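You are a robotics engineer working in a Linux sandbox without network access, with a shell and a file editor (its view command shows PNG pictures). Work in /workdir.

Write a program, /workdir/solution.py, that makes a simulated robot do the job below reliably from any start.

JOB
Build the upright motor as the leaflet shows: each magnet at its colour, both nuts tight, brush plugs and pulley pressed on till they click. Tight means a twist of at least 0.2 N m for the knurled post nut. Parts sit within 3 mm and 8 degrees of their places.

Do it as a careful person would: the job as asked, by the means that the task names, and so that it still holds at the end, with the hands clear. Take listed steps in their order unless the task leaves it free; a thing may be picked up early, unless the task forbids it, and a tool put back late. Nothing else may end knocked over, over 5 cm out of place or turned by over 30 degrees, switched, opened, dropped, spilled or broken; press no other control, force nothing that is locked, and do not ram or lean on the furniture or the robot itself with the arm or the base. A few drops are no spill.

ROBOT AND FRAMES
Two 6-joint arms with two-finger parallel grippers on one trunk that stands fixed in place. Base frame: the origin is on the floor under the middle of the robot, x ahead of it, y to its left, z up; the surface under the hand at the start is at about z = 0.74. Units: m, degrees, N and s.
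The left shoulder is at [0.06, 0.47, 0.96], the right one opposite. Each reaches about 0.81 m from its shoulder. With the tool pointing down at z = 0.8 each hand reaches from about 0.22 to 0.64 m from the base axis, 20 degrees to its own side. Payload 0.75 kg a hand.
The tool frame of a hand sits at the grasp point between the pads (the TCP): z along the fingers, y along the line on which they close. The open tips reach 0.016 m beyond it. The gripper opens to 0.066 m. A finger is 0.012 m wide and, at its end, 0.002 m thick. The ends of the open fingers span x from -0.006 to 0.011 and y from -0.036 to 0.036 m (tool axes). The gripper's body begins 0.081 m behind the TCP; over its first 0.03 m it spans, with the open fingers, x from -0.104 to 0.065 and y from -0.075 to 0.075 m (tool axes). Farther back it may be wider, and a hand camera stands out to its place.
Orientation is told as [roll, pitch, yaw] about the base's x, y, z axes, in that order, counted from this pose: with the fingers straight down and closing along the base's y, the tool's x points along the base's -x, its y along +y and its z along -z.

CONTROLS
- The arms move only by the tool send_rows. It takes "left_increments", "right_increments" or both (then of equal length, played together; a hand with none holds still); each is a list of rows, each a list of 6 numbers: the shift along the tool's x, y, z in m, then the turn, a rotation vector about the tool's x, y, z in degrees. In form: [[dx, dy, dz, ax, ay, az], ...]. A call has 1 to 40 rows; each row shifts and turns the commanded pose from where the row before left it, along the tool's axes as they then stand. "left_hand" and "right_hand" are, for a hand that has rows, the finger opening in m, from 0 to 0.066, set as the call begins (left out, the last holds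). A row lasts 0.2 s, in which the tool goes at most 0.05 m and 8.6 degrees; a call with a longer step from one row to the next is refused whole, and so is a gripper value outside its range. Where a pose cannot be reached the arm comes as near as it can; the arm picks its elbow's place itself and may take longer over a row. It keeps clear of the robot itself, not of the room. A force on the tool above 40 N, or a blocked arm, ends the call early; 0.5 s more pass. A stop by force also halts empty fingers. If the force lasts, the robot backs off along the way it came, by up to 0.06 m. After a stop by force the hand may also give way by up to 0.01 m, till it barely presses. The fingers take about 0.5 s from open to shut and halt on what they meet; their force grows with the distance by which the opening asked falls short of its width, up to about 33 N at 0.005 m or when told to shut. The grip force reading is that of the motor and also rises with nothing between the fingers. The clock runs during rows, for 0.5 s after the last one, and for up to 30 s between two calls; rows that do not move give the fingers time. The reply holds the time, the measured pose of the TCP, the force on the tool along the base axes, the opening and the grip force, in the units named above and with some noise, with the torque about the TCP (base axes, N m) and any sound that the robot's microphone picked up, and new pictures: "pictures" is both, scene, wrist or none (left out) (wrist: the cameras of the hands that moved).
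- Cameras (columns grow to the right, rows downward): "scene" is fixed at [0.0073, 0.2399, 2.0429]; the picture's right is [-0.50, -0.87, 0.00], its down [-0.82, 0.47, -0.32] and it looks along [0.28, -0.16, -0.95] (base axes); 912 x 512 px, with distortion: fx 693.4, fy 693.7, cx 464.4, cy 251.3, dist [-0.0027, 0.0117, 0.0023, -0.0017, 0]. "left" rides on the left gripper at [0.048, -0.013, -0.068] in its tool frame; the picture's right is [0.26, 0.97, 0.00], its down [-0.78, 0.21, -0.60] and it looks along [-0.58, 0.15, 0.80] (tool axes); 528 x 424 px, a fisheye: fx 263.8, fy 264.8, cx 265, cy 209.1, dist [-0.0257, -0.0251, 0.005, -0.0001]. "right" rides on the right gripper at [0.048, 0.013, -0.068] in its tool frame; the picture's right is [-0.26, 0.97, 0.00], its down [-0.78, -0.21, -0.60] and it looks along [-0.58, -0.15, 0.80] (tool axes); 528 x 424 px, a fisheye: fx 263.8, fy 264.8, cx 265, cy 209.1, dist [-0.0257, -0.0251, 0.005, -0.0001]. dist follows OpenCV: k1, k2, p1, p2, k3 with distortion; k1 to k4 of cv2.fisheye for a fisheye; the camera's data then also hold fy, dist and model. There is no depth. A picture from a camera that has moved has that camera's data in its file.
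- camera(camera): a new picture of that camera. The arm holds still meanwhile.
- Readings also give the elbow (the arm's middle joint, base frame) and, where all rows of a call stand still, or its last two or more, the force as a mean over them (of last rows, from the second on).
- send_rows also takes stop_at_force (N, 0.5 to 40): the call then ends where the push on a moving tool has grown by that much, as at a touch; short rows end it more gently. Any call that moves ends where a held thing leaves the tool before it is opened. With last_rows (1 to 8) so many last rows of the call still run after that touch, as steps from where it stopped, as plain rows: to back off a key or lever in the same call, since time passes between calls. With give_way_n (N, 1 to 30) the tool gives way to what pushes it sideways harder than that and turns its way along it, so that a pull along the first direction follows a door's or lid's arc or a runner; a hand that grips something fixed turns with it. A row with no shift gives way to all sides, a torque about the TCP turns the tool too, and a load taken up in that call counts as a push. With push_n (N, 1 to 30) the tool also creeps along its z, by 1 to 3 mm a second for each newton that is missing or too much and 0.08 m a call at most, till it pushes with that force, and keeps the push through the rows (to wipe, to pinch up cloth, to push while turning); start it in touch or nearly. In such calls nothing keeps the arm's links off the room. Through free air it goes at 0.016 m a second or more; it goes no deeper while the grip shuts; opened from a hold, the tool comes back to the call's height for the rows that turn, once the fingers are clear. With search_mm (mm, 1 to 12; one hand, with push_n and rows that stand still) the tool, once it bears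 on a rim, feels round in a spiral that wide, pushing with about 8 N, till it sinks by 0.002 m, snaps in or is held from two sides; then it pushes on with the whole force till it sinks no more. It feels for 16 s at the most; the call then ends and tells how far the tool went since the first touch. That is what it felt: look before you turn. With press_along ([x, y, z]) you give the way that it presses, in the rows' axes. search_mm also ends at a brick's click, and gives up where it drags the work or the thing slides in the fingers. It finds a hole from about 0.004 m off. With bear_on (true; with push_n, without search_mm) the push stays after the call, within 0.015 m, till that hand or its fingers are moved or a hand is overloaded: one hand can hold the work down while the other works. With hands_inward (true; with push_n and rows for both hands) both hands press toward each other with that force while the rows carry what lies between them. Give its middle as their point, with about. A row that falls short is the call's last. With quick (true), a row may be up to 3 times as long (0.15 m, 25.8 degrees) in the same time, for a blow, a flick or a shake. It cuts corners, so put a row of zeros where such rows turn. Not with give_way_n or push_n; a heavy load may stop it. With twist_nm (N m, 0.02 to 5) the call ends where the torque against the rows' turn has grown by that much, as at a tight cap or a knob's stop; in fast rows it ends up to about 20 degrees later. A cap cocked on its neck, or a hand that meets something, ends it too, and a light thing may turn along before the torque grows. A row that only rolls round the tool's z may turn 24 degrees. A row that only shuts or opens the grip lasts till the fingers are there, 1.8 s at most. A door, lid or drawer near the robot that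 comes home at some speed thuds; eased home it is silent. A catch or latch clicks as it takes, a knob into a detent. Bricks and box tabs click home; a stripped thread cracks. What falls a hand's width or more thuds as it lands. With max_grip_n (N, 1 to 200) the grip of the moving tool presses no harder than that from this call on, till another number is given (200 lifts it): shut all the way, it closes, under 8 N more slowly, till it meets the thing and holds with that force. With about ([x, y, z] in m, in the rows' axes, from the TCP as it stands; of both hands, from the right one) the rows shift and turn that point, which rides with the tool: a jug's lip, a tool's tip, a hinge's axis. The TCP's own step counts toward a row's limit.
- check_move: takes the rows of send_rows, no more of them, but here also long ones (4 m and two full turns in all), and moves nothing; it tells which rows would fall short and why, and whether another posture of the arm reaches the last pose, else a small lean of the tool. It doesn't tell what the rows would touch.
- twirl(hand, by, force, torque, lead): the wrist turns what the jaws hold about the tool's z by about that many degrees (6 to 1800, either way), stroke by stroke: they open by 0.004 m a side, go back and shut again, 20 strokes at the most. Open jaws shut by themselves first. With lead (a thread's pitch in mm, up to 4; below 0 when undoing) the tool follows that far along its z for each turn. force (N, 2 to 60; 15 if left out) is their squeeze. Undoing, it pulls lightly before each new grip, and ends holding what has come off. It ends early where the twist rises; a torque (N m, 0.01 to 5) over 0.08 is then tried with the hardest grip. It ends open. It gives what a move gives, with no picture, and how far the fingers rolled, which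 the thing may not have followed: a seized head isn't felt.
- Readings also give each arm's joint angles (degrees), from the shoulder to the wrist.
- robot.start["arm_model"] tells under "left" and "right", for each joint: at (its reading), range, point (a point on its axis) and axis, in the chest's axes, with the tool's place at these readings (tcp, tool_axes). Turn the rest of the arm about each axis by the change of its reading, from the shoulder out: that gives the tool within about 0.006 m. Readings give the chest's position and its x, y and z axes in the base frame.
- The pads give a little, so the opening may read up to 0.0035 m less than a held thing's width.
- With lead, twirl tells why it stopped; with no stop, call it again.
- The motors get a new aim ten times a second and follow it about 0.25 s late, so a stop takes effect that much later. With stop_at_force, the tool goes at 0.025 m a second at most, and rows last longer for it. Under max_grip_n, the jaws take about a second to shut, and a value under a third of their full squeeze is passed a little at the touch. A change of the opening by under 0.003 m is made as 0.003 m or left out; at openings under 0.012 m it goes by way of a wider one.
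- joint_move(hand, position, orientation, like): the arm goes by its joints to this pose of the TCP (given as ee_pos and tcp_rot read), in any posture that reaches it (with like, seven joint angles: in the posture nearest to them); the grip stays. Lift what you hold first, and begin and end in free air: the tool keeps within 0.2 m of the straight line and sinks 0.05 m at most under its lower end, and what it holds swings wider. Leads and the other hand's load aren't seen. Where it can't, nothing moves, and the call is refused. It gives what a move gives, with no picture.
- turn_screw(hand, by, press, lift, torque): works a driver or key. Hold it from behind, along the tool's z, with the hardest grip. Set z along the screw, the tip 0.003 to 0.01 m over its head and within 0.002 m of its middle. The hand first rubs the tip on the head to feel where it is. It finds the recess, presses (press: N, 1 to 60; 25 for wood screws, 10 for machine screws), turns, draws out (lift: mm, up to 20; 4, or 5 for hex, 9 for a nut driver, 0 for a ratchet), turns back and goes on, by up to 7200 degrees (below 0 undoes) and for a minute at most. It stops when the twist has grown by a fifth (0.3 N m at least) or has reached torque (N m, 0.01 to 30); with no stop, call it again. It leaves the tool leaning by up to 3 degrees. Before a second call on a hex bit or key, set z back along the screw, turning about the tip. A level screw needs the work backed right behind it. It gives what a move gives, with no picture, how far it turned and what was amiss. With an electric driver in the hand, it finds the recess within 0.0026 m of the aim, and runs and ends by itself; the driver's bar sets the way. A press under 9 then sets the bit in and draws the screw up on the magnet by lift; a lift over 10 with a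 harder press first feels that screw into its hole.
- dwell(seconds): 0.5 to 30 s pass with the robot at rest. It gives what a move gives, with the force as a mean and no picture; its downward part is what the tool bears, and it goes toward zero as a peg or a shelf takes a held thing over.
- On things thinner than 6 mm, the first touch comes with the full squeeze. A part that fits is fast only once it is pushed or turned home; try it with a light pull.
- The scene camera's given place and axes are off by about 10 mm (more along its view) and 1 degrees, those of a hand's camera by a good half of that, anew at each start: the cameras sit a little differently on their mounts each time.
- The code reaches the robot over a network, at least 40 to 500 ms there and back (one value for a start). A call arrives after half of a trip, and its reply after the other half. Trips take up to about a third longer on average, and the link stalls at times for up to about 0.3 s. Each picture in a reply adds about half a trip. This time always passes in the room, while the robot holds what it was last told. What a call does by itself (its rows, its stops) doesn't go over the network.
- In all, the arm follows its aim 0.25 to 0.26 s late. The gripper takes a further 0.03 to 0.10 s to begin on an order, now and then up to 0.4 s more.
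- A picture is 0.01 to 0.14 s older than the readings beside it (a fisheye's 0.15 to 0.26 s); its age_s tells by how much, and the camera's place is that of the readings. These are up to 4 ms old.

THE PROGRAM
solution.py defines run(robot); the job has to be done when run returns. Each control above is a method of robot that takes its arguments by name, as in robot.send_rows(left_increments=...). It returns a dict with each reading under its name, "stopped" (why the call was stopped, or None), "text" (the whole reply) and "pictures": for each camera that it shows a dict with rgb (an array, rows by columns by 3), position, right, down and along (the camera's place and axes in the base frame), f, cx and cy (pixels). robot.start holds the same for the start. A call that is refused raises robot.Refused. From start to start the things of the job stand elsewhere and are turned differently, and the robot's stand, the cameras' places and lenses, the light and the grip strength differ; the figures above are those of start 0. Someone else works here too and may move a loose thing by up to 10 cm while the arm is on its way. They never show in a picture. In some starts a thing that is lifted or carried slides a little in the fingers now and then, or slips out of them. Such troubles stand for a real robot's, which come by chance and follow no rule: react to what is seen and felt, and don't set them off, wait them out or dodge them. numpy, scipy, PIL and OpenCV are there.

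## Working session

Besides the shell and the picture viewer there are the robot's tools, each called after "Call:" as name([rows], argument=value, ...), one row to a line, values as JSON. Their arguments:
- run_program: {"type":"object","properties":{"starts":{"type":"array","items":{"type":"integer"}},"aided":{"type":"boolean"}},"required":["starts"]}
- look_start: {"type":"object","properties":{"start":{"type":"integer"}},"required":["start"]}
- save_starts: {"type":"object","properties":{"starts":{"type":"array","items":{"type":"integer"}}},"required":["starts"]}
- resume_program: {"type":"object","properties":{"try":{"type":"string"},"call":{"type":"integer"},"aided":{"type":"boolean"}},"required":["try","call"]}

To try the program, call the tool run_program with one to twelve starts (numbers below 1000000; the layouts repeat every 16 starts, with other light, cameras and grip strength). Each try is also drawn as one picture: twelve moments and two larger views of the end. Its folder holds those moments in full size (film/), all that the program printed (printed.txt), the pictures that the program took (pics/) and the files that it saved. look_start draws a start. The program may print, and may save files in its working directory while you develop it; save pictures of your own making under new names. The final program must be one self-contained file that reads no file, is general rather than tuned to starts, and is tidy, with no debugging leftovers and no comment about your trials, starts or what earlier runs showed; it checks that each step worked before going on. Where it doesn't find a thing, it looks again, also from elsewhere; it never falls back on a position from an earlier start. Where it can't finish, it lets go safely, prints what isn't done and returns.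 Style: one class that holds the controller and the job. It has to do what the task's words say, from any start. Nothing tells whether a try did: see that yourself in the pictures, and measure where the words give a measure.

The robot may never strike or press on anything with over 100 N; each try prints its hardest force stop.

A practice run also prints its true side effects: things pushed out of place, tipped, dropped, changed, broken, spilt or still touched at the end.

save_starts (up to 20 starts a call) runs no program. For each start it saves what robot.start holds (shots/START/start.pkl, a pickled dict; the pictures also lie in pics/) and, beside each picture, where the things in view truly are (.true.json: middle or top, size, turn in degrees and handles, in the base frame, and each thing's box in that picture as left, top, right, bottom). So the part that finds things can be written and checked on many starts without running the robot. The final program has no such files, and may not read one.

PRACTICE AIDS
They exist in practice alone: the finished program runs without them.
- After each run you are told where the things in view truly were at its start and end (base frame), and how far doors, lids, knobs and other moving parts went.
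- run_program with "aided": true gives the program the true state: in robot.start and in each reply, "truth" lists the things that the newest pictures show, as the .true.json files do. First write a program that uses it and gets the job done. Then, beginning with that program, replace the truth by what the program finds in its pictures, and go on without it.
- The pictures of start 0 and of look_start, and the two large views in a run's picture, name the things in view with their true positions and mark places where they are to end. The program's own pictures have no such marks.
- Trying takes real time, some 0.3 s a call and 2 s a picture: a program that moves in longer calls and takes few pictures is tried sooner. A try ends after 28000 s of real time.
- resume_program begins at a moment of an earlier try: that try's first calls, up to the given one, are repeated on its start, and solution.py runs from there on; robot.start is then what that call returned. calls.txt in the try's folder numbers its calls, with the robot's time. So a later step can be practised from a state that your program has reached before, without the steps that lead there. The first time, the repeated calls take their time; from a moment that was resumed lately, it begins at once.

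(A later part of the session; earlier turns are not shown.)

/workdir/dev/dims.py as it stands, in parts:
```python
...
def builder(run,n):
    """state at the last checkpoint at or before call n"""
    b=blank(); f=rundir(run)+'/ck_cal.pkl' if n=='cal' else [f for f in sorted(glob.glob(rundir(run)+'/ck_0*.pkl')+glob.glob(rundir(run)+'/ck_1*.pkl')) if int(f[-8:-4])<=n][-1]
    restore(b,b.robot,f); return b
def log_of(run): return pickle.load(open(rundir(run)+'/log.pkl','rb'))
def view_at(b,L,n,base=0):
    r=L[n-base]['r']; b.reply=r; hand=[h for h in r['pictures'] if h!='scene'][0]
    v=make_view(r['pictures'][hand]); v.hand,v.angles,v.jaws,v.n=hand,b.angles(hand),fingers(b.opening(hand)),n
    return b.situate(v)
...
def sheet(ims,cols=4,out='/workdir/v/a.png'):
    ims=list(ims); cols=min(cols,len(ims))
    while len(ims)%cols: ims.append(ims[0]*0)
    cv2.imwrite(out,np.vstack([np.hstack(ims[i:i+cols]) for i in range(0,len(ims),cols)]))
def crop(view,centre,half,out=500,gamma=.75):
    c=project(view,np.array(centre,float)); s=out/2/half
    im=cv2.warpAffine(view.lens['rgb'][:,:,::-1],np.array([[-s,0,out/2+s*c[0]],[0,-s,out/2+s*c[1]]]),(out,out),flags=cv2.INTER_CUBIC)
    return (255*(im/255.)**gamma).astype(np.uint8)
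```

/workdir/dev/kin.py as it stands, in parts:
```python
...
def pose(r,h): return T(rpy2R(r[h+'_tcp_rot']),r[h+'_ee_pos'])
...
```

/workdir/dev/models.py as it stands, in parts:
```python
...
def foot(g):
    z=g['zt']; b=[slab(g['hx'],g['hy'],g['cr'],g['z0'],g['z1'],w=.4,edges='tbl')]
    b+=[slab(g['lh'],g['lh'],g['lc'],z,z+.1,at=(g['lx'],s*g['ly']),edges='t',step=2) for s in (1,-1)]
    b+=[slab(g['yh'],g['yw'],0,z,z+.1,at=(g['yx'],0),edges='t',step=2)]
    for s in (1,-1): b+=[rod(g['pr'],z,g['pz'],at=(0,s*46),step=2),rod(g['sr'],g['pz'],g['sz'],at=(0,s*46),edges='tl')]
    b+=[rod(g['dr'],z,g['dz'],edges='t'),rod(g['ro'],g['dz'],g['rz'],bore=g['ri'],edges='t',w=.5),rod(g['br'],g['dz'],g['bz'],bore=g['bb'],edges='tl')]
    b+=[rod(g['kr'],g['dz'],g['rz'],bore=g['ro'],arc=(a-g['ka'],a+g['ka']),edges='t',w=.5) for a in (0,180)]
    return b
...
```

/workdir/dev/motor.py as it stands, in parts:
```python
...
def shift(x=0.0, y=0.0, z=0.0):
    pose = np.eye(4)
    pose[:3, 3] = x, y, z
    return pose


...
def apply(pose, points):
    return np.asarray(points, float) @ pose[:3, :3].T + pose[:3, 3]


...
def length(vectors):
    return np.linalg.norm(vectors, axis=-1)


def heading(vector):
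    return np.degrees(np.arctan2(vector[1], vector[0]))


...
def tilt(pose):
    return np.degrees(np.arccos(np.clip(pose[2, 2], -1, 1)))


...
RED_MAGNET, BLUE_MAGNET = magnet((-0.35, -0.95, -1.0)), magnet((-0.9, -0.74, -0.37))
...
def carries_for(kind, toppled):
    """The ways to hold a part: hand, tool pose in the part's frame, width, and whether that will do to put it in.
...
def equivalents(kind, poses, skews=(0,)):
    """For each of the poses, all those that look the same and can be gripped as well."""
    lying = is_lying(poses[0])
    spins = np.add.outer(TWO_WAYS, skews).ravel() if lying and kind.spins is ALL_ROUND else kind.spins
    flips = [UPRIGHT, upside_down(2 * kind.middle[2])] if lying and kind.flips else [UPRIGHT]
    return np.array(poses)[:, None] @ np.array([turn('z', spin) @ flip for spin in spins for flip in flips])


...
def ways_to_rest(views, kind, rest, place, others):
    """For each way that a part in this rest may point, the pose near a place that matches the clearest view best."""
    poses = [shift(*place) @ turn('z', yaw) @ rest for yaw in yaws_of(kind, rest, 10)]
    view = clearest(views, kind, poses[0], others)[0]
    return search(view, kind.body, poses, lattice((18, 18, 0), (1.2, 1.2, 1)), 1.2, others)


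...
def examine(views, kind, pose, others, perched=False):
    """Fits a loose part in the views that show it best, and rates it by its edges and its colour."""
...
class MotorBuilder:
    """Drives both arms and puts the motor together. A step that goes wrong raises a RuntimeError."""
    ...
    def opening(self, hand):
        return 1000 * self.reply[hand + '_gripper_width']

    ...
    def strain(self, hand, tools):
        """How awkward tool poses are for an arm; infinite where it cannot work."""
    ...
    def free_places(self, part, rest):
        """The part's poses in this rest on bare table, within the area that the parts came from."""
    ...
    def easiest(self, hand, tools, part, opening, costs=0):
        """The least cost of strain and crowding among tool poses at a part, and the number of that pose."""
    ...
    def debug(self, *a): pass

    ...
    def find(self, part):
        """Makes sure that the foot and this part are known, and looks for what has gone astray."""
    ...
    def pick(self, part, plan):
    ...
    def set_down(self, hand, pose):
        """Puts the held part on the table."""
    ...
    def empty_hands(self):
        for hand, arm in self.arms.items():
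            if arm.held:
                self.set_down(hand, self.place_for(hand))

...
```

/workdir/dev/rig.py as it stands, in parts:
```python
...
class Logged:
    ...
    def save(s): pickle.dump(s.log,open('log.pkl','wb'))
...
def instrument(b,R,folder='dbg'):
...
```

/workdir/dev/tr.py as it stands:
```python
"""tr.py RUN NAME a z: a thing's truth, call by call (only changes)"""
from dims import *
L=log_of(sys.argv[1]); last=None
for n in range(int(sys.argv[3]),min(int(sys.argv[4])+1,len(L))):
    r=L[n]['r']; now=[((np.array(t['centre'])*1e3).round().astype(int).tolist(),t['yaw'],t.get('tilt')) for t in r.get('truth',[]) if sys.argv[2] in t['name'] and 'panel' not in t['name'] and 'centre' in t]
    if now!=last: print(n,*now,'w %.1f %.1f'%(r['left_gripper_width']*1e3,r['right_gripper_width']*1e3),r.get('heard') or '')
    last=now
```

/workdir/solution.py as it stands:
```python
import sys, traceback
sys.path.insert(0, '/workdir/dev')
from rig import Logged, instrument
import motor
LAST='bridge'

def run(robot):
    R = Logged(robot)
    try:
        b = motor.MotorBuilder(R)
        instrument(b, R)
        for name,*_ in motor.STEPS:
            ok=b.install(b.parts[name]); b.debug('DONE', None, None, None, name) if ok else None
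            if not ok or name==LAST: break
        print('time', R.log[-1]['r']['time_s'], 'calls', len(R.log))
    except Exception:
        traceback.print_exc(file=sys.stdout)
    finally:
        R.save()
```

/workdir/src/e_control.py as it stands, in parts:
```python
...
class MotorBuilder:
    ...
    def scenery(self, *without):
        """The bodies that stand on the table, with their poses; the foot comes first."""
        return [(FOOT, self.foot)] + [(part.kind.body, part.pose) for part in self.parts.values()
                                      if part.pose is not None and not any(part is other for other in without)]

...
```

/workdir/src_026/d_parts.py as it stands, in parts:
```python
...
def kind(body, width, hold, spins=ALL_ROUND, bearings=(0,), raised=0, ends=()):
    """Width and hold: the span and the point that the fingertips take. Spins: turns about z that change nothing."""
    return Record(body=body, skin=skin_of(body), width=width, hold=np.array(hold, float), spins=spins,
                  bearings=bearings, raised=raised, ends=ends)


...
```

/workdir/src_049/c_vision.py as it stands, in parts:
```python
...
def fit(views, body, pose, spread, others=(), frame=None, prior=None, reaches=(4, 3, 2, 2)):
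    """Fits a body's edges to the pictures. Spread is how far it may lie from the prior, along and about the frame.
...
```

```bash
cd /workdir && a=$(grep "DONE ring" runs/050_start215/debug.txt | awk '{print $1}'); W=135 dev/g 050_start215 $a 135 | head -40; ./py dev/tr.py 050_start215 'red magnet' $a 190 | cut -c1-100 | head -20
```

```text
71 foot sup 0.72 n 502 [0.3 -0.2 -0.3 -0.04 0.01 0.08]
71 placed sup 0.86 n 238 [0.37 0.04 0.37 0.04 -0.16 0.]
71 DONE ring t=249 [('steel yok', [401, -90, 770], -84.0, 0), ('brown bea', [493, 92, 744], -93.0, 0), ('motor foo', [400, -90, 786], -
71 route red magnet [('r', 1.1), ('r', 3.4)] 5.0 17.95 36.8
74 rest sup 0.91 n 129 red magnet [0.55 0.14 -0.72 -0. 0. -1.47]
76 rest sup 0.82 n 153 red magnet [0.02 -0.45 -1.38 -0. -0. 1.05]
79 unsettled [-0.89 -0.03 -0.64 0.06 -0.02 -0.16]
79 at grasp [-0.88 -0. -0.64 0.06 -0.02 -0.16] 0.71 -29.87 63.1 [-0.9, -2.8, 1.6]
80 shut 35.4 33.2 [-1.0, -1.1, 3.5]
82 held sup 0.81 n 150 [0. -0.01 0. 0.32 -0.01 -0.21] loose [0.04 -0.16 1.52] slide -0.0 False
83 stopped  9 (right hand): the held thing left the tool
84 MISHAP the red magnet is not between the fingers any more
94 spotted sup 0.20 n 84 red magnet -40.32 [-198.94 228.62 19.44] 0.0
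94 spotted sup 0.67 n 438 red magnet 0.64 [-53.41 178.77 5.8] 90.0
94 route red magnet [('l', 1.5), ('l', 1.0), ('r', 4.9), ('r', 9.0)] 10.0 10.0 36.8
96 rest sup 0.69 n 161 red magnet [0.44 -0.2 -0.15 -0.01 0. 0.]
99 rest sup 0.74 n 161 red magnet [0.11 -0.42 0.1 0.01 -0. 0.]
100 at grasp [-1.74 0.38 -0.01 -0.46 -0.17 0.28] -0.29 0.87 62.6 [-5.5, 4.3, 5.5]
101 shut 7.8 33.0 [-2.3, 3.2, 5.3]
102 MISHAP the red magnet was not gripped well
111 spotted sup 0.15 n 254 red magnet 0.09 [78.72 159.28 19.36] 0.0
111 spotted sup 0.61 n 268 red magnet 0.58 [-60.12 170.35 6.38] 90.0
111 route red magnet [('l', 5.4), ('l', 5.5)] 50.0 27.05 36.8
114 rest sup 0.39 n 123 red magnet [-0.67 4.1 -9.78 0.43 -0. 0.]
114 MISHAP the red magnet is not where it was
123 spotted sup 0.21 n 318 red magnet 0.09 [-58.14 169.01 19.41] 0.0
123 spotted sup 0.64 n 288 red magnet 0.61 [-60.13 170.11 6.37] 90.0
123 route red magnet [('l', 5.6), ('l', 5.5)] 50.0 27.05 36.8
126 rest sup 0.41 n 123 red magnet [-0.68 4.07 -9.61 0.2 -0. 0.]
126 MISHAP the red magnet is not where it was
135 spotted sup 0.23 n 322 red magnet 0.12 [-62.14 169.44 19.3] 0.0
135 spotted sup 0.66 n 291 red magnet 0.63 [-59.88 170.03 6.37] 90.0
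135 route red magnet [('l', 5.7), ('l', 5.5)] 50.0 27.05 36.8
71 ([340, 40, 759], 112.0, 0) w 66.0 66.0 
80 ([340, 40, 760], 112.0, 0) w 66.0 35.4 
81 ([336, 32, 768], 113.0, 2) w 66.0 35.4 
82 ([336, 33, 768], 113.0, 2) w 66.0 35.4 
83 ([347, 89, 746], 176.0, 90) w 66.0 0.0 
101 ([350, 84, 761], 178.0, 92) w 7.8 41.5 
102 ([340, 80, 746], -7.0, 90) w 62.7 41.5 
```

```bash
cd /workdir && cat dev/sheet.py; cat dev/dims.py | head -60; ls runs/050_start215 runs/050_start215/cases 2>/dev/null | head -30
```

```text
import sys, cv2, numpy as np, glob
run=sys.argv[1]; ims=[]
for n in sys.argv[2:]:
    f=glob.glob(f'/workdir/runs/{run}/pics/{int(n):03d}_*.png')[0]
    im=cv2.imread(f); cv2.putText(im,n,(5,25),0,0.9,(0,255,255),2); ims.append(im)
while len(ims)%3: ims.append(np.zeros_like(ims[0]))
cv2.imwrite('/workdir/v/sheet.png',np.vstack([np.hstack(ims[i:i+3]) for i in range(0,len(ims),3)]))
"""offline: rebuild views from a run's log, fit model dimensions"""
from rig import *
from motor import *
import sys, motor
class Fake:
    def __init__(s,start): s.start=start
def blank(start=None):
    old=MotorBuilder.camera_mount; MotorBuilder.camera_mount=lambda s,h:shift(48,-13*HANDS[h],-68)
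    b=MotorBuilder(Fake(start or pickle.load(open('/workdir/shots/0/start.pkl','rb')))); MotorBuilder.camera_mount=old; return b
def rundir(run): return sorted(glob.glob(f'/workdir/runs/{run}*'),key=len)[0]
def builder(run,n):
    """state at the last checkpoint at or before call n"""
    b=blank(); f=rundir(run)+'/ck_cal.pkl' if n=='cal' else [f for f in sorted(glob.glob(rundir(run)+'/ck_0*.pkl')+glob.glob(rundir(run)+'/ck_1*.pkl')) if int(f[-8:-4])<=n][-1]
    restore(b,b.robot,f); return b
def log_of(run): return pickle.load(open(rundir(run)+'/log.pkl','rb'))
def view_at(b,L,n,base=0):
    r=L[n-base]['r']; b.reply=r; hand=[h for h in r['pictures'] if h!='scene'][0]
    v=make_view(r['pictures'][hand]); v.hand,v.angles,v.jaws,v.n=hand,b.angles(hand),fingers(b.opening(hand)),n
    return b.situate(v)
def talk(b): b.debug=lambda tag,view,body,found,info=None: print(tag,f"sup {found.support:.2f} n {found.seen:.0f}" if found else '',*([x if isinstance(x,(str,list,bool)) else np.round(x,2) for x in info] if isinstance(info,tuple) else [info]))
def dimfit(model,g,free,items,reaches=(5,4,3,2,2),sig=2.,pose_sd=(10,10,10,5,5,.01)):
    """items: [view, pose, others, group]; poses in a group move together (in the body frame)"""
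    g0=dict(g); groups=sorted({it[3] for it in items}); nf=len(free)
    for reach in reaches:
        A=[];D=[];W=[]
        for v,M,others,grp in items:
            eye=apply(invert(M),v.camera[:3,3]); body=model(g); E=outline(body,eye)
            ok=~hidden(body,E[:,:3],eye)&in_sight(v,apply(M,E[:,:3]),others); i=np.flatnonzero(ok)
            P=apply(M,E[i,:3]); uv=project(v,P); al=(project(v,P+.05*E[i,3:6]@M[:3,:3].T)-uv)/.05; sc=length(al)+1e-9; n=al[:,::-1]*[1,-1]/sc[:,None]
            d,st=nearest_edges(v,uv,n,reach); J=np.zeros((len(i),nf+6*len(groups)))
            for a,key in enumerate(free):
                for e in (.002,-.002):
                    E2=outline(model({**g,key:g[key]+e}),eye)
                    if len(E2)==len(E): J[:,a]=((project(v,apply(M,E2[i,:3]))-uv)*n).sum(1)/e; break
            k=nf+6*groups.index(grp)
            J[:,k:k+6]=np.stack([((project(v,apply(M@from_six(e),E[i,:3]))-uv)*n).sum(1)/1e-3 for e in np.eye(6)*1e-3],1)
            A.append(J);D.append(d);W.append(np.minimum(st,20)/20*E[i,6]*np.minimum(1,sc/1.5))
        A=np.vstack(A);d=np.concatenate(D);w0=np.concatenate(W);x=np.zeros(A.shape[1])
        pr=np.r_[np.full(nf,1/sig**2),np.tile(1/np.square(pose_sd),len(groups))]; b0=np.r_[[g0[k]-g[k] for k in free],np.zeros(6*len(groups))]
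        for c in (reach,reach/2,reach/3,reach/4):
            w=w0/(1+((d-A@x)/c)**2); H=A.T@(A*w[:,None])+np.diag(pr); x=np.linalg.solve(H,A.T@(w*d)+pr*b0)
        for a,key in enumerate(free): g[key]+=x[a]
        for it in items: k=nf+6*groups.index(it[3]); it[1]=it[1]@from_six(x[k:k+6])
    sd=np.sqrt(np.diag(np.linalg.inv(H)))[:nf]*.5
    print('med res',np.median(np.abs(d-A@x)[w0>0]).round(3),{k:f'{g[k]:.2f}±{s:.2f}' for k,s in zip(free,sd)})
def sheet(ims,cols=4,out='/workdir/v/a.png'):
    ims=list(ims); cols=min(cols,len(ims))
    while len(ims)%cols: ims.append(ims[0]*0)
    cv2.imwrite(out,np.vstack([np.hstack(ims[i:i+cols]) for i in range(0,len(ims),cols)]))
def crop(view,centre,half,out=500,gamma=.75):
    c=project(view,np.array(centre,float)); s=out/2/half
    im=cv2.warpAffine(view.lens['rgb'][:,:,::-1],np.array([[-s,0,out/2+s*c[0]],[0,-s,out/2+s*c[1]]]),(out,out),flags=cv2.INTER_CUBIC)
    return (255*(im/255.)**gamma).astype(np.uint8)
runs/050_start215:
calls.txt
cases
ck_0048.pkl
ck_0071.pkl
ck_0084.pkl
ck_0094.pkl
ck_0102.pkl
ck_0111.pkl
ck_0114.pkl
ck_0123.pkl
ck_0126.pkl
ck_0135.pkl
ck_0138.pkl
ck_0147.pkl
ck_0150.pkl
ck_0159.pkl
ck_0162.pkl
ck_0171.pkl
ck_0174.pkl
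ck_0183.pkl
ck_0186.pkl
dbg
debug.txt
film
film.png
log.pkl
pics
printed.txt
solution.py
```

```bash
cd /workdir && cat > /tmp/m1.py <<'EOF'
from dims import *
run='050_start215'; L=log_of(run); b=builder(run,94); ims=[]
for n in (96,99,106,108,110,114):
    if not L[n]['r'].get('pictures'): print(n,'no pic'); continue
    v=view_at(b,L,n); c=(347,89,746) if n<101 else (340,80,746)
    im=crop(v,c,70,400); cv2.putText(im,str(n),(5,25),0,0.9,(0,255,255),2); ims.append(im)
sheet(ims,3)
for n in (94,111): 
    p=builder(run,n).parts['red magnet'].pose; print(n,np.round(p,2)[:3].tolist())
print([t for t in L[96]['r']['truth'] if 'red' in t['name']]); print([t for t in L[114]['r']['truth'] if 'red' in t['name']])
EOF
./py /tmp/m1.py
```

```text
106 no pic
108 no pic
110 no pic
94 [[-0.21, -0.98, 0.07, 344.38], [0.01, 0.07, 1.0, 69.03], [-0.98, 0.21, -0.0, 752.46]]
111 [[0.0, 0.99, 0.12, 335.32], [-0.0, -0.12, 0.99, 60.81], [1.0, -0.0, 0.0, 740.9]]
[{'name': 'red magnet', 'centre': [0.347, 0.089, 0.746], 'size': [0.012, 0.037, 0.039], 'yaw': 176.0, 'tilt': 90, 'foot_top_z': [0.736, 0.755]}]
[{'name': 'red magnet', 'centre': [0.34, 0.08, 0.746], 'size': [0.012, 0.037, 0.039], 'yaw': -7.0, 'tilt': 90, 'foot_top_z': [0.738, 0.754]}]
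```

View /workdir/v/a.png

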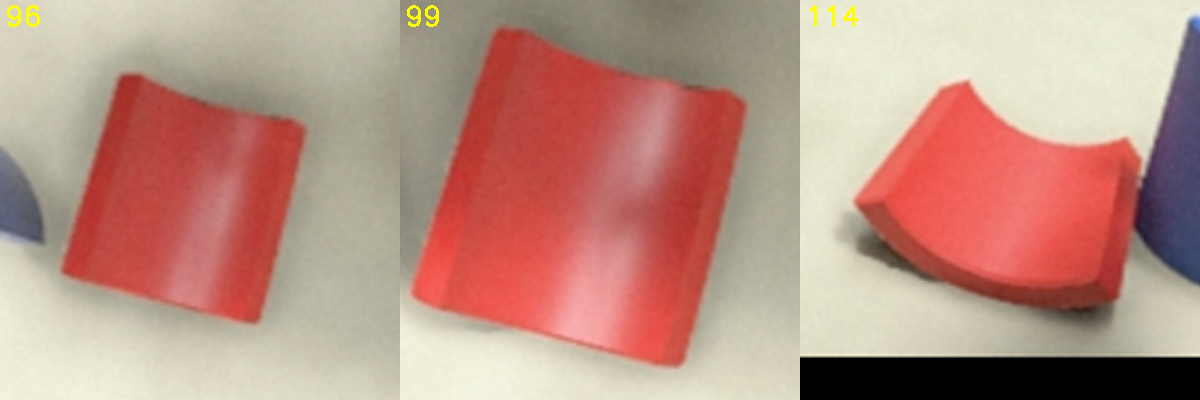

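```bash
cd /workdir && cat > /tmp/m2.py <<'EOF'
from dims import *
run='050_start215'; L=log_of(run)
for ck,ns,near in ((94,range(85,100),(347,89)),(111,range(103,115),(340,80))):
    b=builder(run,ck); part=b.parts['red magnet']; kind=part.kind; others=b.scenery(part)
    views=[view_at(b,L,n) for n in ns if L[n]['r'].get('pictures')]
    print([v.n for v in views],[round(float(length(v.camera[:3,3]-[*near,745]))) for v in views],[round(float(np.degrees(np.arccos((v.camera[2,3]-745)/length(v.camera[:3,3]-[*near,745]))))) for v in views])
    for name,rest in (('back',kind.rests[1]),('arch',kind.rests[2])):
        ps=ways_to_rest(views[:4],kind,rest,[*near,b.table],others)
        for p in ps[:3]:
            f=examine(views[:4],kind,p,others)
            g=fit(views[:4],kind.body,f.pose,[2,2,1,5,5,8],others,frame=f.pose@shift(*kind.middle),reaches=(6,5,4,3,2))
            h=fit(views[4:],kind.body,g.pose,[2,2,1,5,5,8],others,frame=f.pose@shift(*kind.middle),reaches=(6,5,4,3,2))
            print(name,'sup %.2f merit %.2f'%(f.support,f.merit),apply(f.pose,kind.middle).round(1),'yaw %.0f'%heading(f.pose[:2,2]),'| free sup %.2f roll %.1f pitch %.1f'%(g.support,np.degrees(np.arcsin(g.pose[2,1])),np.degrees(np.arcsin(g.pose[2,2]))),apply(g.pose,kind.middle).round(1),'| near sup %.2f roll %.1f'%(h.support,np.degrees(np.arcsin(h.pose[2,1]))))
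    print('rest roll',np.degrees(np.arcsin(kind.rests[1][2,1])))
EOF
./py /tmp/m2.py; sed -n 60,111p src/c_vision.py
```

```text
[88, 90, 92, 94, 96, 99] [225, 222, 237, 250, 141, 104] [17, 13, 28, 32, 7, 7]
back sup 0.42 merit 0.38 [344.2  88.5 746.4] yaw -92 | free sup 0.67 roll -11.4 pitch 0.2 [344.5  88.4 746.1] | near sup 0.70 roll -12.0
back sup 0.67 merit 0.64 [344.4  88.4 746.5] yaw 86 | free sup 0.67 roll 11.7 pitch -0.3 [344.5  88.4 746.1] | near sup 0.70 roll 12.0
back sup 0.67 merit 0.63 [344.4  88.4 746.5] yaw 86 | free sup 0.67 roll 11.7 pitch -0.3 [344.5  88.4 746.1] | near sup 0.70 roll 12.0
arch sup 0.59 merit 0.53 [344.8  88.5 746.5] yaw -94 | free sup 0.61 roll 11.4 pitch -1.0 [345.6  88.2 749.8] | near sup 0.74 roll 6.7
arch sup 0.59 merit 0.53 [344.8  88.5 746.5] yaw 86 | free sup 0.61 roll -11.4 pitch 1.0 [345.6  88.2 749.9] | near sup 0.73 roll -6.7
arch sup 0.36 merit 0.30 [346.1  87.7 747. ] yaw 175 | free sup 0.41 roll -8.5 pitch 17.4 [344.3  87.5 745. ] | near sup 0.61 roll -8.7
rest roll 12.000000000000002
[105, 107, 109, 111, 114] [232, 217, 226, 260, 119] [27, 3, 23, 35, 52]
back sup 0.49 merit 0.44 [340.3  79.7 746.8] yaw 83 | free sup 0.64 roll -6.0 pitch -1.3 [337.8  79.9 746.1] | near sup 0.76 roll -6.7
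back sup 0.59 merit 0.56 [338.   79.9 746.7] yaw -97 | free sup 0.64 roll 6.4 pitch 1.2 [337.8  79.9 746.1] | near sup 0.76 roll 6.7
back sup 0.38 merit 0.36 [337.9  80.  747.4] yaw 83 | free sup 0.65 roll -5.9 pitch -1.3 [337.8  79.9 746.1] | near sup 0.76 roll -6.6
arch sup 0.61 merit 0.58 [337.7  80.  747. ] yaw -97 | free sup 0.76 roll -6.2 pitch 2.4 [337.4  80.  750.1] | near sup 0.47 roll -7.2
arch sup 0.62 merit 0.58 [337.7  80.  747. ] yaw 83 | free sup 0.76 roll 6.2 pitch -2.4 [337.4  80.  750.1] | near sup 0.46 roll 7.1
arch sup 0.62 merit 0.59 [337.7  80.  747. ] yaw 83 | free sup 0.76 roll 6.2 pitch -2.4 [337.4  80.  750.1] | near sup 0.50 roll 6.8
rest roll 12.000000000000002
    """Distance along each normal to the best edge in the picture, and that edge's strength."""
    steps = np.arange(-reach - 1.5, reach + 1.51, 0.5)
    across = pixels[:, None] + steps[None, :, None] * normals[:, None]
    profile = sum(colours_at(view, across + k * (normals[:, ::-1] * [-1, 1])[:, None]) for k in (-1, 0, 1)) / 3
    profile = hue_first(profile) if vivid else profile
    slope, steps = length(profile[:, 4:] - profile[:, :-4]) / 2, steps[2:-2]
    middle = slope[:, 1:-1]
    peak = (middle >= slope[:, :-2]) & (middle > slope[:, 2:]) & (middle > 3)
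    merit = np.where(peak, np.minimum(middle, 30) ** 0.7 * np.exp(-0.5 * (steps[1:-1] / (0.7 * reach)) ** 2), 0)
    i, k = np.arange(len(pixels)), merit.argmax(1) + 1
    a, b, c = slope[i, k - 1], slope[i, k], slope[i, k + 1]
    distance = steps[k] + np.clip(0.25 * (a - c) / np.minimum(a - 2 * b + c, -1e-6), -0.25, 0.25)
    return distance, np.where(merit.max(1) > 0, b, 0)


def edge_maps(view, blur, vivid):
    """Edge strength in eight directions, blurred by so many pixels."""
    image = hue_first(view.smooth) if vivid else view.smooth
    gx, gy = (cv2.Sobel(image, cv2.CV_32F, *order, scale=1 / 8) for order in ((1, 0), (0, 1)))
    xx, yy, xy = (gx * gx).sum(2), (gy * gy).sum(2), (gx * gy).sum(2)
    strength = np.sqrt(xx + yy)
    strength = np.clip((strength - 1.5) / (strength + 6), 0, 1)
    maps = [(strength * (np.maximum(((xx - yy) * c + 2 * xy * s) / (xx + yy + 1e-6), 0) ** 2 - 0.2))
            for c, s in (polar(1, 45 * k).astype(np.float32) for k in range(8))]
    return np.stack([cv2.GaussianBlur(m, (0, 0), blur) for m in maps])


def match_edges(view, maps, body, pose, shifts, others, samples):
    """How well a body's edges match a picture's edge maps under each of the shifts."""
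    found = visible_edges(view, body, pose, others)
    if len(found[0]) < 6:
        return np.zeros(len(shifts))
    stride = -(-len(found[0]) // samples)
    points, _, normals, weights = (a[::stride] for a in found)
    way = np.round(np.arctan2(normals[:, 1], normals[:, 0]) * 8 / np.pi).astype(int) % 8
    pixels = project(view, points + shifts[:, None])
    inside = in_picture(view, pixels)
    u, v = np.moveaxis(np.where(inside[..., None], pixels + 0.5, 0).astype(int), -1, 0)
    return (maps[way, v, u] * inside) @ weights / (weights.sum() + 5 / stride)


def best_first(matches):
    return [pose for _, pose in sorted(matches, key=lambda match: -match[0])]


def search(view, body, poses, shifts, blur, others=(), samples=100):
    """Each of the poses under the shift that matches the picture best, the best match first."""
    maps = edge_maps(view, blur, body[0].vivid)
    scores = [match_edges(view, maps, body, pose, shifts, others, samples) for pose in poses]
    return best_first((score.max(), shift(*shifts[score.argmax()]) @ pose) for score, pose in zip(scores, poses))
```

```bash
cd /workdir && cat dev/drops.py; grep -n "class Logged" -A32 dev/rig.py | cut -c1-170; grep -n "def instrument" -A28 dev/rig.py | cut -c1-170; grep -h "spotted.*magnet" runs/04[2-9]*/debug.txt | awk '$NF>45 && $9>0.48' | cut -c1-110 | head; grep -h "MISHAP.*between the fingers any" runs/04[0235689]*/debug.txt runs/050*/debug.txt | awk '{print $4,$5}' | sort | uniq -c
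```

```text
import sys, traceback
sys.path.insert(0, '/workdir/dev')
from rig import Logged, instrument, np
import motor as m

NAMES = ['ring', 'red magnet', 'blue magnet', 'left nut', 'right nut']
TIP = {'left nut': 'down', 'right nut': 'side', 'red magnet': 'side'}


def upset(b, part):
    """lays a part down another way up by the program's own handling, then forgets where it is"""
    how = TIP[part.name]
    for rest in {'down': [part.kind.rests[1], m.upside_down(13)], 'side': [part.kind.rests[1]], 'side2': [part.kind.rests[1]]}[how]:
        carries = list(m.carries_for(part.kind, True)); places = b.free_places(part, rest); cloud = b.cloud(part)
        starts = m.equivalents(part.kind, [part.pose], range(-32, 33, 8))[0]; ends = m.equivalents(part.kind, places).reshape(-1, 4, 4); best = (np.inf,)
        for c in carries:
            if not c.exact: continue
            s = b.strain(c.hand, starts @ c.grip); e = b.strain(c.hand, ends @ c.grip)
            if s.min() + e.min() < best[0]:
                (cs, i), (ce, j) = b.easiest(c.hand, starts @ c.grip, part, c.width + 8), b.easiest(c.hand, ends @ c.grip, part, c.width + 8)
                if cs + ce < best[0]: best = (cs + ce, c, starts[i], ends[j])
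        if best[0] == np.inf: raise RuntimeError('no way to upset it')
        plan = best[1]; plan.start, plan.end = best[2:]
        b.debug('UPSET', None, None, None, (part.name, best[0]))
        b.pick(part, plan); b.set_down(plan.hand, plan.end); part.failures.clear()
    part.last_seen, part.pose = part.pose, None


def run(robot):
    R = Logged(robot)
    try:
        b = m.MotorBuilder(R); instrument(b, R); b.screw_down = lambda nut: None
        for name in NAMES:
            part = b.parts[name]
            if name in TIP:
                try: b.find(part); upset(b, part)
                except RuntimeError as e: print('upset failed', name, e); b.debug('MISHAP', None, None, None, e)
            if not b.install(part): print(name, 'FAILED'); part.fitted = False
            else: b.debug('DONE', None, None, None, name)
            if 'nut' in name: part.done = False; part.pose = m.shift(z=5.5) @ part.pose if part.fitted else part.pose
        print('time', R.log[-1]['r']['time_s'], 'calls', len(R.log))
    except Exception:
        traceback.print_exc(file=sys.stdout)
    finally:
        R.save()
5:class Logged:
6-    base=0
7-    def __init__(s, robot):
8-        s._r=robot; s.start=robot.start; s.Refused=robot.Refused; s.log=[dict(name='start',kw={},r=robot.start,tag='')]; s.tag=''
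9-    def __getattr__(s,name):
10-        def f(**kw):
11-            r=getattr(s._r,name)(**kw); s.log.append(dict(name=name,kw=kw,r=r,tag=s.tag)); return r
12-        return f
13-    def save(s): pickle.dump(s.log,open('log.pkl','wb'))
14-def truth(r,name): return [t for t in r.get('truth',[]) if name in t['name']]
15-def true_pose(t):
16-    """pose of a part (my frames) from a truth entry"""
17-    import motor as m
18-    c=np.array(t['centre'])*1e3; n=t['name']; yaw=t['yaw']; h=t['size'][2]*1e3
19-    if 'foot' in n or 'block' in n: yaw+=90
20-    if 'plug' in n and c[2]<750: return m.shift(*c)@m.turn('z',yaw)@m.turn('y',-90)@m.shift(z=-15.5)
21-    if 'plug' in n: h=31
22-    M=m.shift(*c)@m.turn('z',yaw)@m.shift(z=-h/2)
23-    return M@m.shift(-5.9) if 'magnet' in n else M
24-def layout(s):
25-    import json
26-    d={}
27-    for f in glob.glob(f'/workdir/shots/{s%16}/pics/*.true.json'):
28-        for t in json.load(open(f))['things']:
29-            if 'centre' in t and 'size' in t: d[(t['name'],tuple(t['centre']))]=t
30-    return list(d.values())
31-def true_poses(things,correct=np.eye(4)):
32-    import motor as m
33-    out={}
34-    for name in [s[0] for s in m.STEPS]+['parts block']:
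35-        key={'ring':'yoke ring','left nut':'nut','right nut':'nut','left plug':'brush plug','right plug':'brush plug'}.get(name,name)
36-        T=sorted([t for t in things if key in t['name']],key=lambda t:-t['centre'][1])
37-        if T: out[name]=correct@true_pose(T[-1] if 'right' in name else T[0])
53:def instrument(b,R,folder='dbg'):
54-    os.makedirs(folder,exist_ok=True); out=open('debug.txt','a')
55-    def debug(tag,view,body,found,info=None):
56-        n=len(R.log)-1+R.base; line=f"{n} {tag} "+(f"sup {found.support:.2f} n {found.seen:.0f} " if found is not None else '')+(' '.join(str(x if isinstance(x,(str,li
57-        if tag=='DONE':
58-            line+=f" t={b.reply['time_s']:.0f} "+str([(t['name'][:9],(np.array(t['centre'])*1e3).round().astype(int).tolist(),t['yaw'],t.get('tilt')) for t in [t for l
59-        out.write(line+'\n'); out.flush()
60-        if tag in('DONE','MISHAP','route'): checkpoint(b,R,f'{n:04d}')
61-        if view is not None:
62-            im=overlay(view,body,found.pose); cv2.putText(im,f'{n} {tag} {found.support:.2f}',(4,14),0,.5,(0,0,255),1); cv2.imwrite(f"{folder}/{n:04d}_{tag.replace(' '
63-    b.debug=debug; record_cases(b,R)
64-def record_cases(b,R):
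65-    os.makedirs('cases',exist_ok=True)
66-    def wrap(name):
67-        old=getattr(b,name)
68-        def f(*a):
69-            checkpoint(b,R,f"cases/{len(R.log)-1+R.base:04d}_{name}_{a[0] if isinstance(a[0],str) else getattr(a[0],'name','')}".replace(' ','-')); return old(*a)
70-        setattr(b,name,f)
71-    for name in 'confirm refit_held refit_motor refit_host gap_under'.split(): wrap(name)
72-def checkpoint(b,R,name):
73-    d={k:v for k,v in b.__dict__.items() if k not in('robot','debug','reply') and not callable(v)}
74-    import sys; m=sys.modules[type(b).__module__]
75-    kinds={id(getattr(m,k)):k for k in KINDS}
76-    class P(pickle.Pickler):
77-        def persistent_id(s,o): return kinds.get(id(o))
78-    with open(f'{name}.pkl' if '/' in name else f'ck_{name}.pkl','wb') as f: P(f).dump((d,len(R.log)-1+R.base))
79-def restore(b,R,path):
80-    import motor as m
81-    class U(pickle.Unpickler):
      2 armature is
      1 blue magnet
      3 bridge is
      2 left nut
      1 red magnet
      2 right nut
      2 ring is
```

```bash
cd /workdir && cat > dev/lying.py <<'EOF'
"""experiment: picks of lying magnets"""
import sys, traceback
sys.path.insert(0, '/workdir/dev')
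from rig import Logged, instrument, np
import motor as m
rng = np.random.default_rng()
VARIANTS = [(0, 1.5), (6, 1.5), (12, 1.5), (0, 0)]


def choose(b, part, carries, starts, slackness=2.5):
    opts = []
    for c in carries:
        s = b.strain(c.hand, starts @ c.grip)
        if s.min() < 9:
            cs, i = b.easiest(c.hand, starts @ c.grip, part, c.width + 8)
            if cs < 9: opts.append((cs, c, starts[i]))
    return opts


def lay(b, hand, part, rest):
    ends = m.equivalents(part.kind, b.free_places(part, rest)).reshape(-1, 4, 4)
    ends = ends[np.abs(ends[:, 1, 3] - b.foot[1, 3]) < 230]
    cost, j = b.easiest(hand, ends @ part.grip, part, part.width + 8, rng.uniform(0, 6, len(ends)))
    if cost == np.inf: raise RuntimeError('nowhere to lay it')
    b.set_down(hand, ends[j]); part.failures.clear()
    part.last_seen, part.pose = part.pose, None


def upset(b, part, rest):
    starts = m.equivalents(part.kind, [part.pose])[0]; ends = m.equivalents(part.kind, b.free_places(part, rest)).reshape(-1, 4, 4)
    opts = choose(b, part, [c for c in m.carries_for(part.kind, True) if c.exact and abs(c.grip[2, 1]) + abs(c.grip[0, 1]) < .01], starts)
    _, plan, plan_start = min(((cs + b.strain(c.hand, ends @ c.grip).min(), c, s) for cs, c, s in opts), key=lambda o: o[0])
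    plan.start = plan_start; b.pick(part, plan); lay(b, plan.hand, part, rest)


def trial(b, part, rest, variant):
    kind = part.kind; b.find(part)
    if m.tilt(part.pose) < 45: return upset(b, part, rest)
    back = part.pose[2, 0] < 0; roll, bias = variant if back else (0, 0)
    kind.rolls = (roll, -roll)
    starts = m.equivalents(kind, [part.pose])[0]; opts = []
    for c in m.carries_for(kind, True):
        if not c.exact: continue
        ok = starts[np.abs((starts @ c.grip)[:, 2, 1]) < (abs(part.pose[2, 1]) + .02 if roll == 0 else abs(part.pose[2, 1]))]
        if len(ok): opts += choose(b, part, [c], ok)
    steep = [o for o in opts if m.tilt(o[2] @ o[1].grip @ m.POINTING_DOWN) > 38]
    if steep and rng.random() < .6: opts = steep
    cs, plan, start = min(opts, key=lambda o: o[0]); plan.start = start
    up = (start @ plan.grip)[:3, 1] @ start[:3, 1] * np.sign(start[2, 1])
    plan.grip = plan.grip @ m.shift(y=bias * np.sign(up))
    b.debug('TRY', None, None, None, (part.name, 'back' if back else 'arch', roll, bias, 'lean', m.tilt(start @ plan.grip @ m.POINTING_DOWN), 'slope', np.degrees((start @ plan.grip)[2, 1]), 'cost', cs))
    b.pick(part, plan)
    b.debug('PICKED', None, None, None, (b.opening(plan.hand), np.degrees(np.arcsin(part.grip[0, 1]))))
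    lay(b, plan.hand, part, rest if back == (rest[2, 0] < 0) else kind.rests[2 - back])
    b.debug('LAID', None, None, None, np.degrees(np.arcsin(part.grip[0, 1])))


def run(robot):
    R = Logged(robot)
    try:
        b = m.MotorBuilder(R); instrument(b, R)
        m.RED_MAGNET.rolls = m.BLUE_MAGNET.rolls = (0,)
        b.find(b.parts['ring']); k = int(rng.integers(4))
        for name, which, n in (('red magnet', 1, 9), ('blue magnet', 2, 3)):
            part = b.parts[name]
            for i in range(n):
                try:
                    b.empty_hands(); k += 1
                    trial(b, part, part.kind.rests[which], VARIANTS[k % 4])
                except (RuntimeError, ValueError) as e:
                    b.debug('MISHAP', None, None, None, e)
        print('time', R.log[-1]['r']['time_s'], 'calls', len(R.log))
    except Exception:
        traceback.print_exc(file=sys.stdout)
    finally:
        R.save()
EOF
cp dev/lying.py solution.py; cat dev/fake.py | head -50 | cut -c1-200; cp -r src src_050
```

```text
"""kinematic stand-in for the robot, to catch Python errors: ./py dev/fake.py START"""
from rig import *
import motor as m, sys, runpy, tempfile
class Ideal:
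    class Refused(Exception): pass
    def __init__(s,n):
        s.start=pickle.load(open(f'/workdir/shots/{n}/start.pkl','rb')); s.start['truth']=layout(n); s.b=m.MotorBuilder(s); s.pose={h:s.b.reading(h) for h in m.HANDS}; s.w={h:.066 for h in m.HANDS}; s
    def send_rows(s,**k):
        r=dict(s.start); r['stopped']=None; r['text']='x'; s.n+=1
        for h in m.HANDS:
            rows=k.get(h+'_increments')
            if rows is not None:
                assert 1<=len(rows)<=40,len(rows); s.t+=.2*len(rows)+.8
                for row in rows:
                    row=np.array(row,float); assert m.length(row[:3])<=.05 and (m.length(row[3:])<=8.6 or (not row[:5].any() and abs(row[5])<=24)),row
                    s.pose[h]=s.pose[h]@m.from_six(row*[1e3,1e3,1e3,1,1,1])
                    if m.length(m.apply(s.pose[h],[0,0,-m.WRIST_TO_TCP])-s.b.arms[h].shoulder)>602: print('REACH',s.n)
                    q=m.joints(s.b.arms[h].shoulder,s.pose[h])
                    if abs(q[5])>178 or q[4]<10 or q[4]>125 or abs(q[3])>170: print('JOINT',s.n,q)
            if h+'_hand' in k: assert 0<=k[h+'_hand']<=.066; s.w[h]=k[h+'_hand'] or s.width/1e3
            r[h+'_ee_pos']=s.pose[h][:3,3]/1e3; r[h+'_tcp_rot']=m.Rotation.from_matrix((s.pose[h]@m.POINTING_DOWN)[:3,:3]).as_euler('xyz',degrees=True); r[h+'_gripper_width']=s.w[h]
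        if k.get("twist_nm",.1)!=.1:
            s.twists+=1
            if s.twists%3==0 or k['twist_nm']>.2: r['stopped']='the torque grew'
        s.hard=k.get('max_grip_n',s.hard)
        for h in m.HANDS: r[h+'_torque']=[0,0,.1+.35*(s.w[h]<.03 and s.hard==200)]
        r['time_s']=s.t
        if s.click: r['heard']='snap'; s.click=False
        return r
    click=False; hard=0
if __name__=='__main__':
    n=int(sys.argv[1]); foot=true_pose([t for t in layout(n) if 'foot' in t['name']][0])
    ok=lambda pose:m.Record(pose=pose,support=.9,seen=200.)
    m.fit=lambda views,body,pose,*a,**k:ok(k.get('prior') if k.get('prior') is not None else pose); m.search=lambda view,body,poses,*a,**k:[poses[len(poses)//2]]; m.spot_motor=lambda *a:ok(foot)
    m.locate_camera=lambda picture,nominal,opening:nominal
    R=Ideal(n); B=m.MotorBuilder
    B.spot_parts=lambda b,*a:fill(b,layout(n))
    def hook(name,f):
        old=getattr(B,name); setattr(B,name,lambda b,*a,**k:(f(b,*a),old(b,*a,**k))[1])
    hook('pick',lambda b,p,plan:setattr(R,'width',plan.width-1)); hook('press',lambda b,*a:setattr(R,'click',True))
    os.chdir(tempfile.mkdtemp()); Logged.save=lambda s:None; import rig; rig.overlay=lambda *a,**k:np.zeros((8,8,3),np.uint8)
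    runpy.run_path('/workdir/dev/'+(sys.argv[2:]+['wrapper'])[0]+'.py')['run'](R); print('calls',R.n,'time',round(R.t),os.getcwd())
```

```bash
cd /workdir && sed 's/B.spot_parts=lambda b,\*a:fill(b,layout(n))/B.spot_parts=lambda b,v,ps,near,*a:fill(b,layout(n)) if len(ps)>1 else setattr(ps[0],"pose",keep[0]); keep=[0]; _sd=B.set_down; B.set_down=lambda b,h,p:(keep.__setitem__(0,p),_sd(b,h,p))/' dev/fake.py > dev/fake2.py && ./py dev/fake2.py 7 lying 2>&1 | tail -8 > /tmp/o.txt; cat /tmp/o.txt; d=$(tail -1 /tmp/o.txt | awk '{print $NF}'); grep -E "TRY|MISHAP|PICKED|LAID" $d/debug.txt | cut -c1-120 | head -20
```

```text
time 907.0000000000002 calls 334
calls 333 time 907 /tmp/tmp_fp8jcpg
58 MISHAP nowhere to lay it
90 TRY red magnet back 12 1.5 lean 40.0 slope 0.0 cost 2.14
98 PICKED 35.8 -12.0
104 LAID -12.001537851290564
113 TRY red magnet back 0 0 lean 51.04 slope 11.91 cost 6.95
123 PICKED 35.8 -0.0
129 LAID -0.00012764576570746492
138 TRY red magnet back 0 1.5 lean 41.47 slope -11.91 cost 3.59
148 PICKED 35.8 0.0
154 LAID 0.0006161241746744594
163 TRY red magnet back 6 1.5 lean 6.0 slope 5.99 cost 0.56
172 PICKED 35.8 6.0
179 LAID 5.996396935908875
188 TRY red magnet back 12 1.5 lean 40.0 slope 0.0 cost 2.98
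197 PICKED 35.8 -12.0
204 LAID -12.00055204799894
213 TRY red magnet back 0 0 lean 41.47 slope -11.91 cost 3.65
222 PICKED 35.8 -0.0
229 LAID -0.0006024612181989353
238 TRY red magnet back 0 1.5 lean 41.47 slope 11.91 cost 3.68
```

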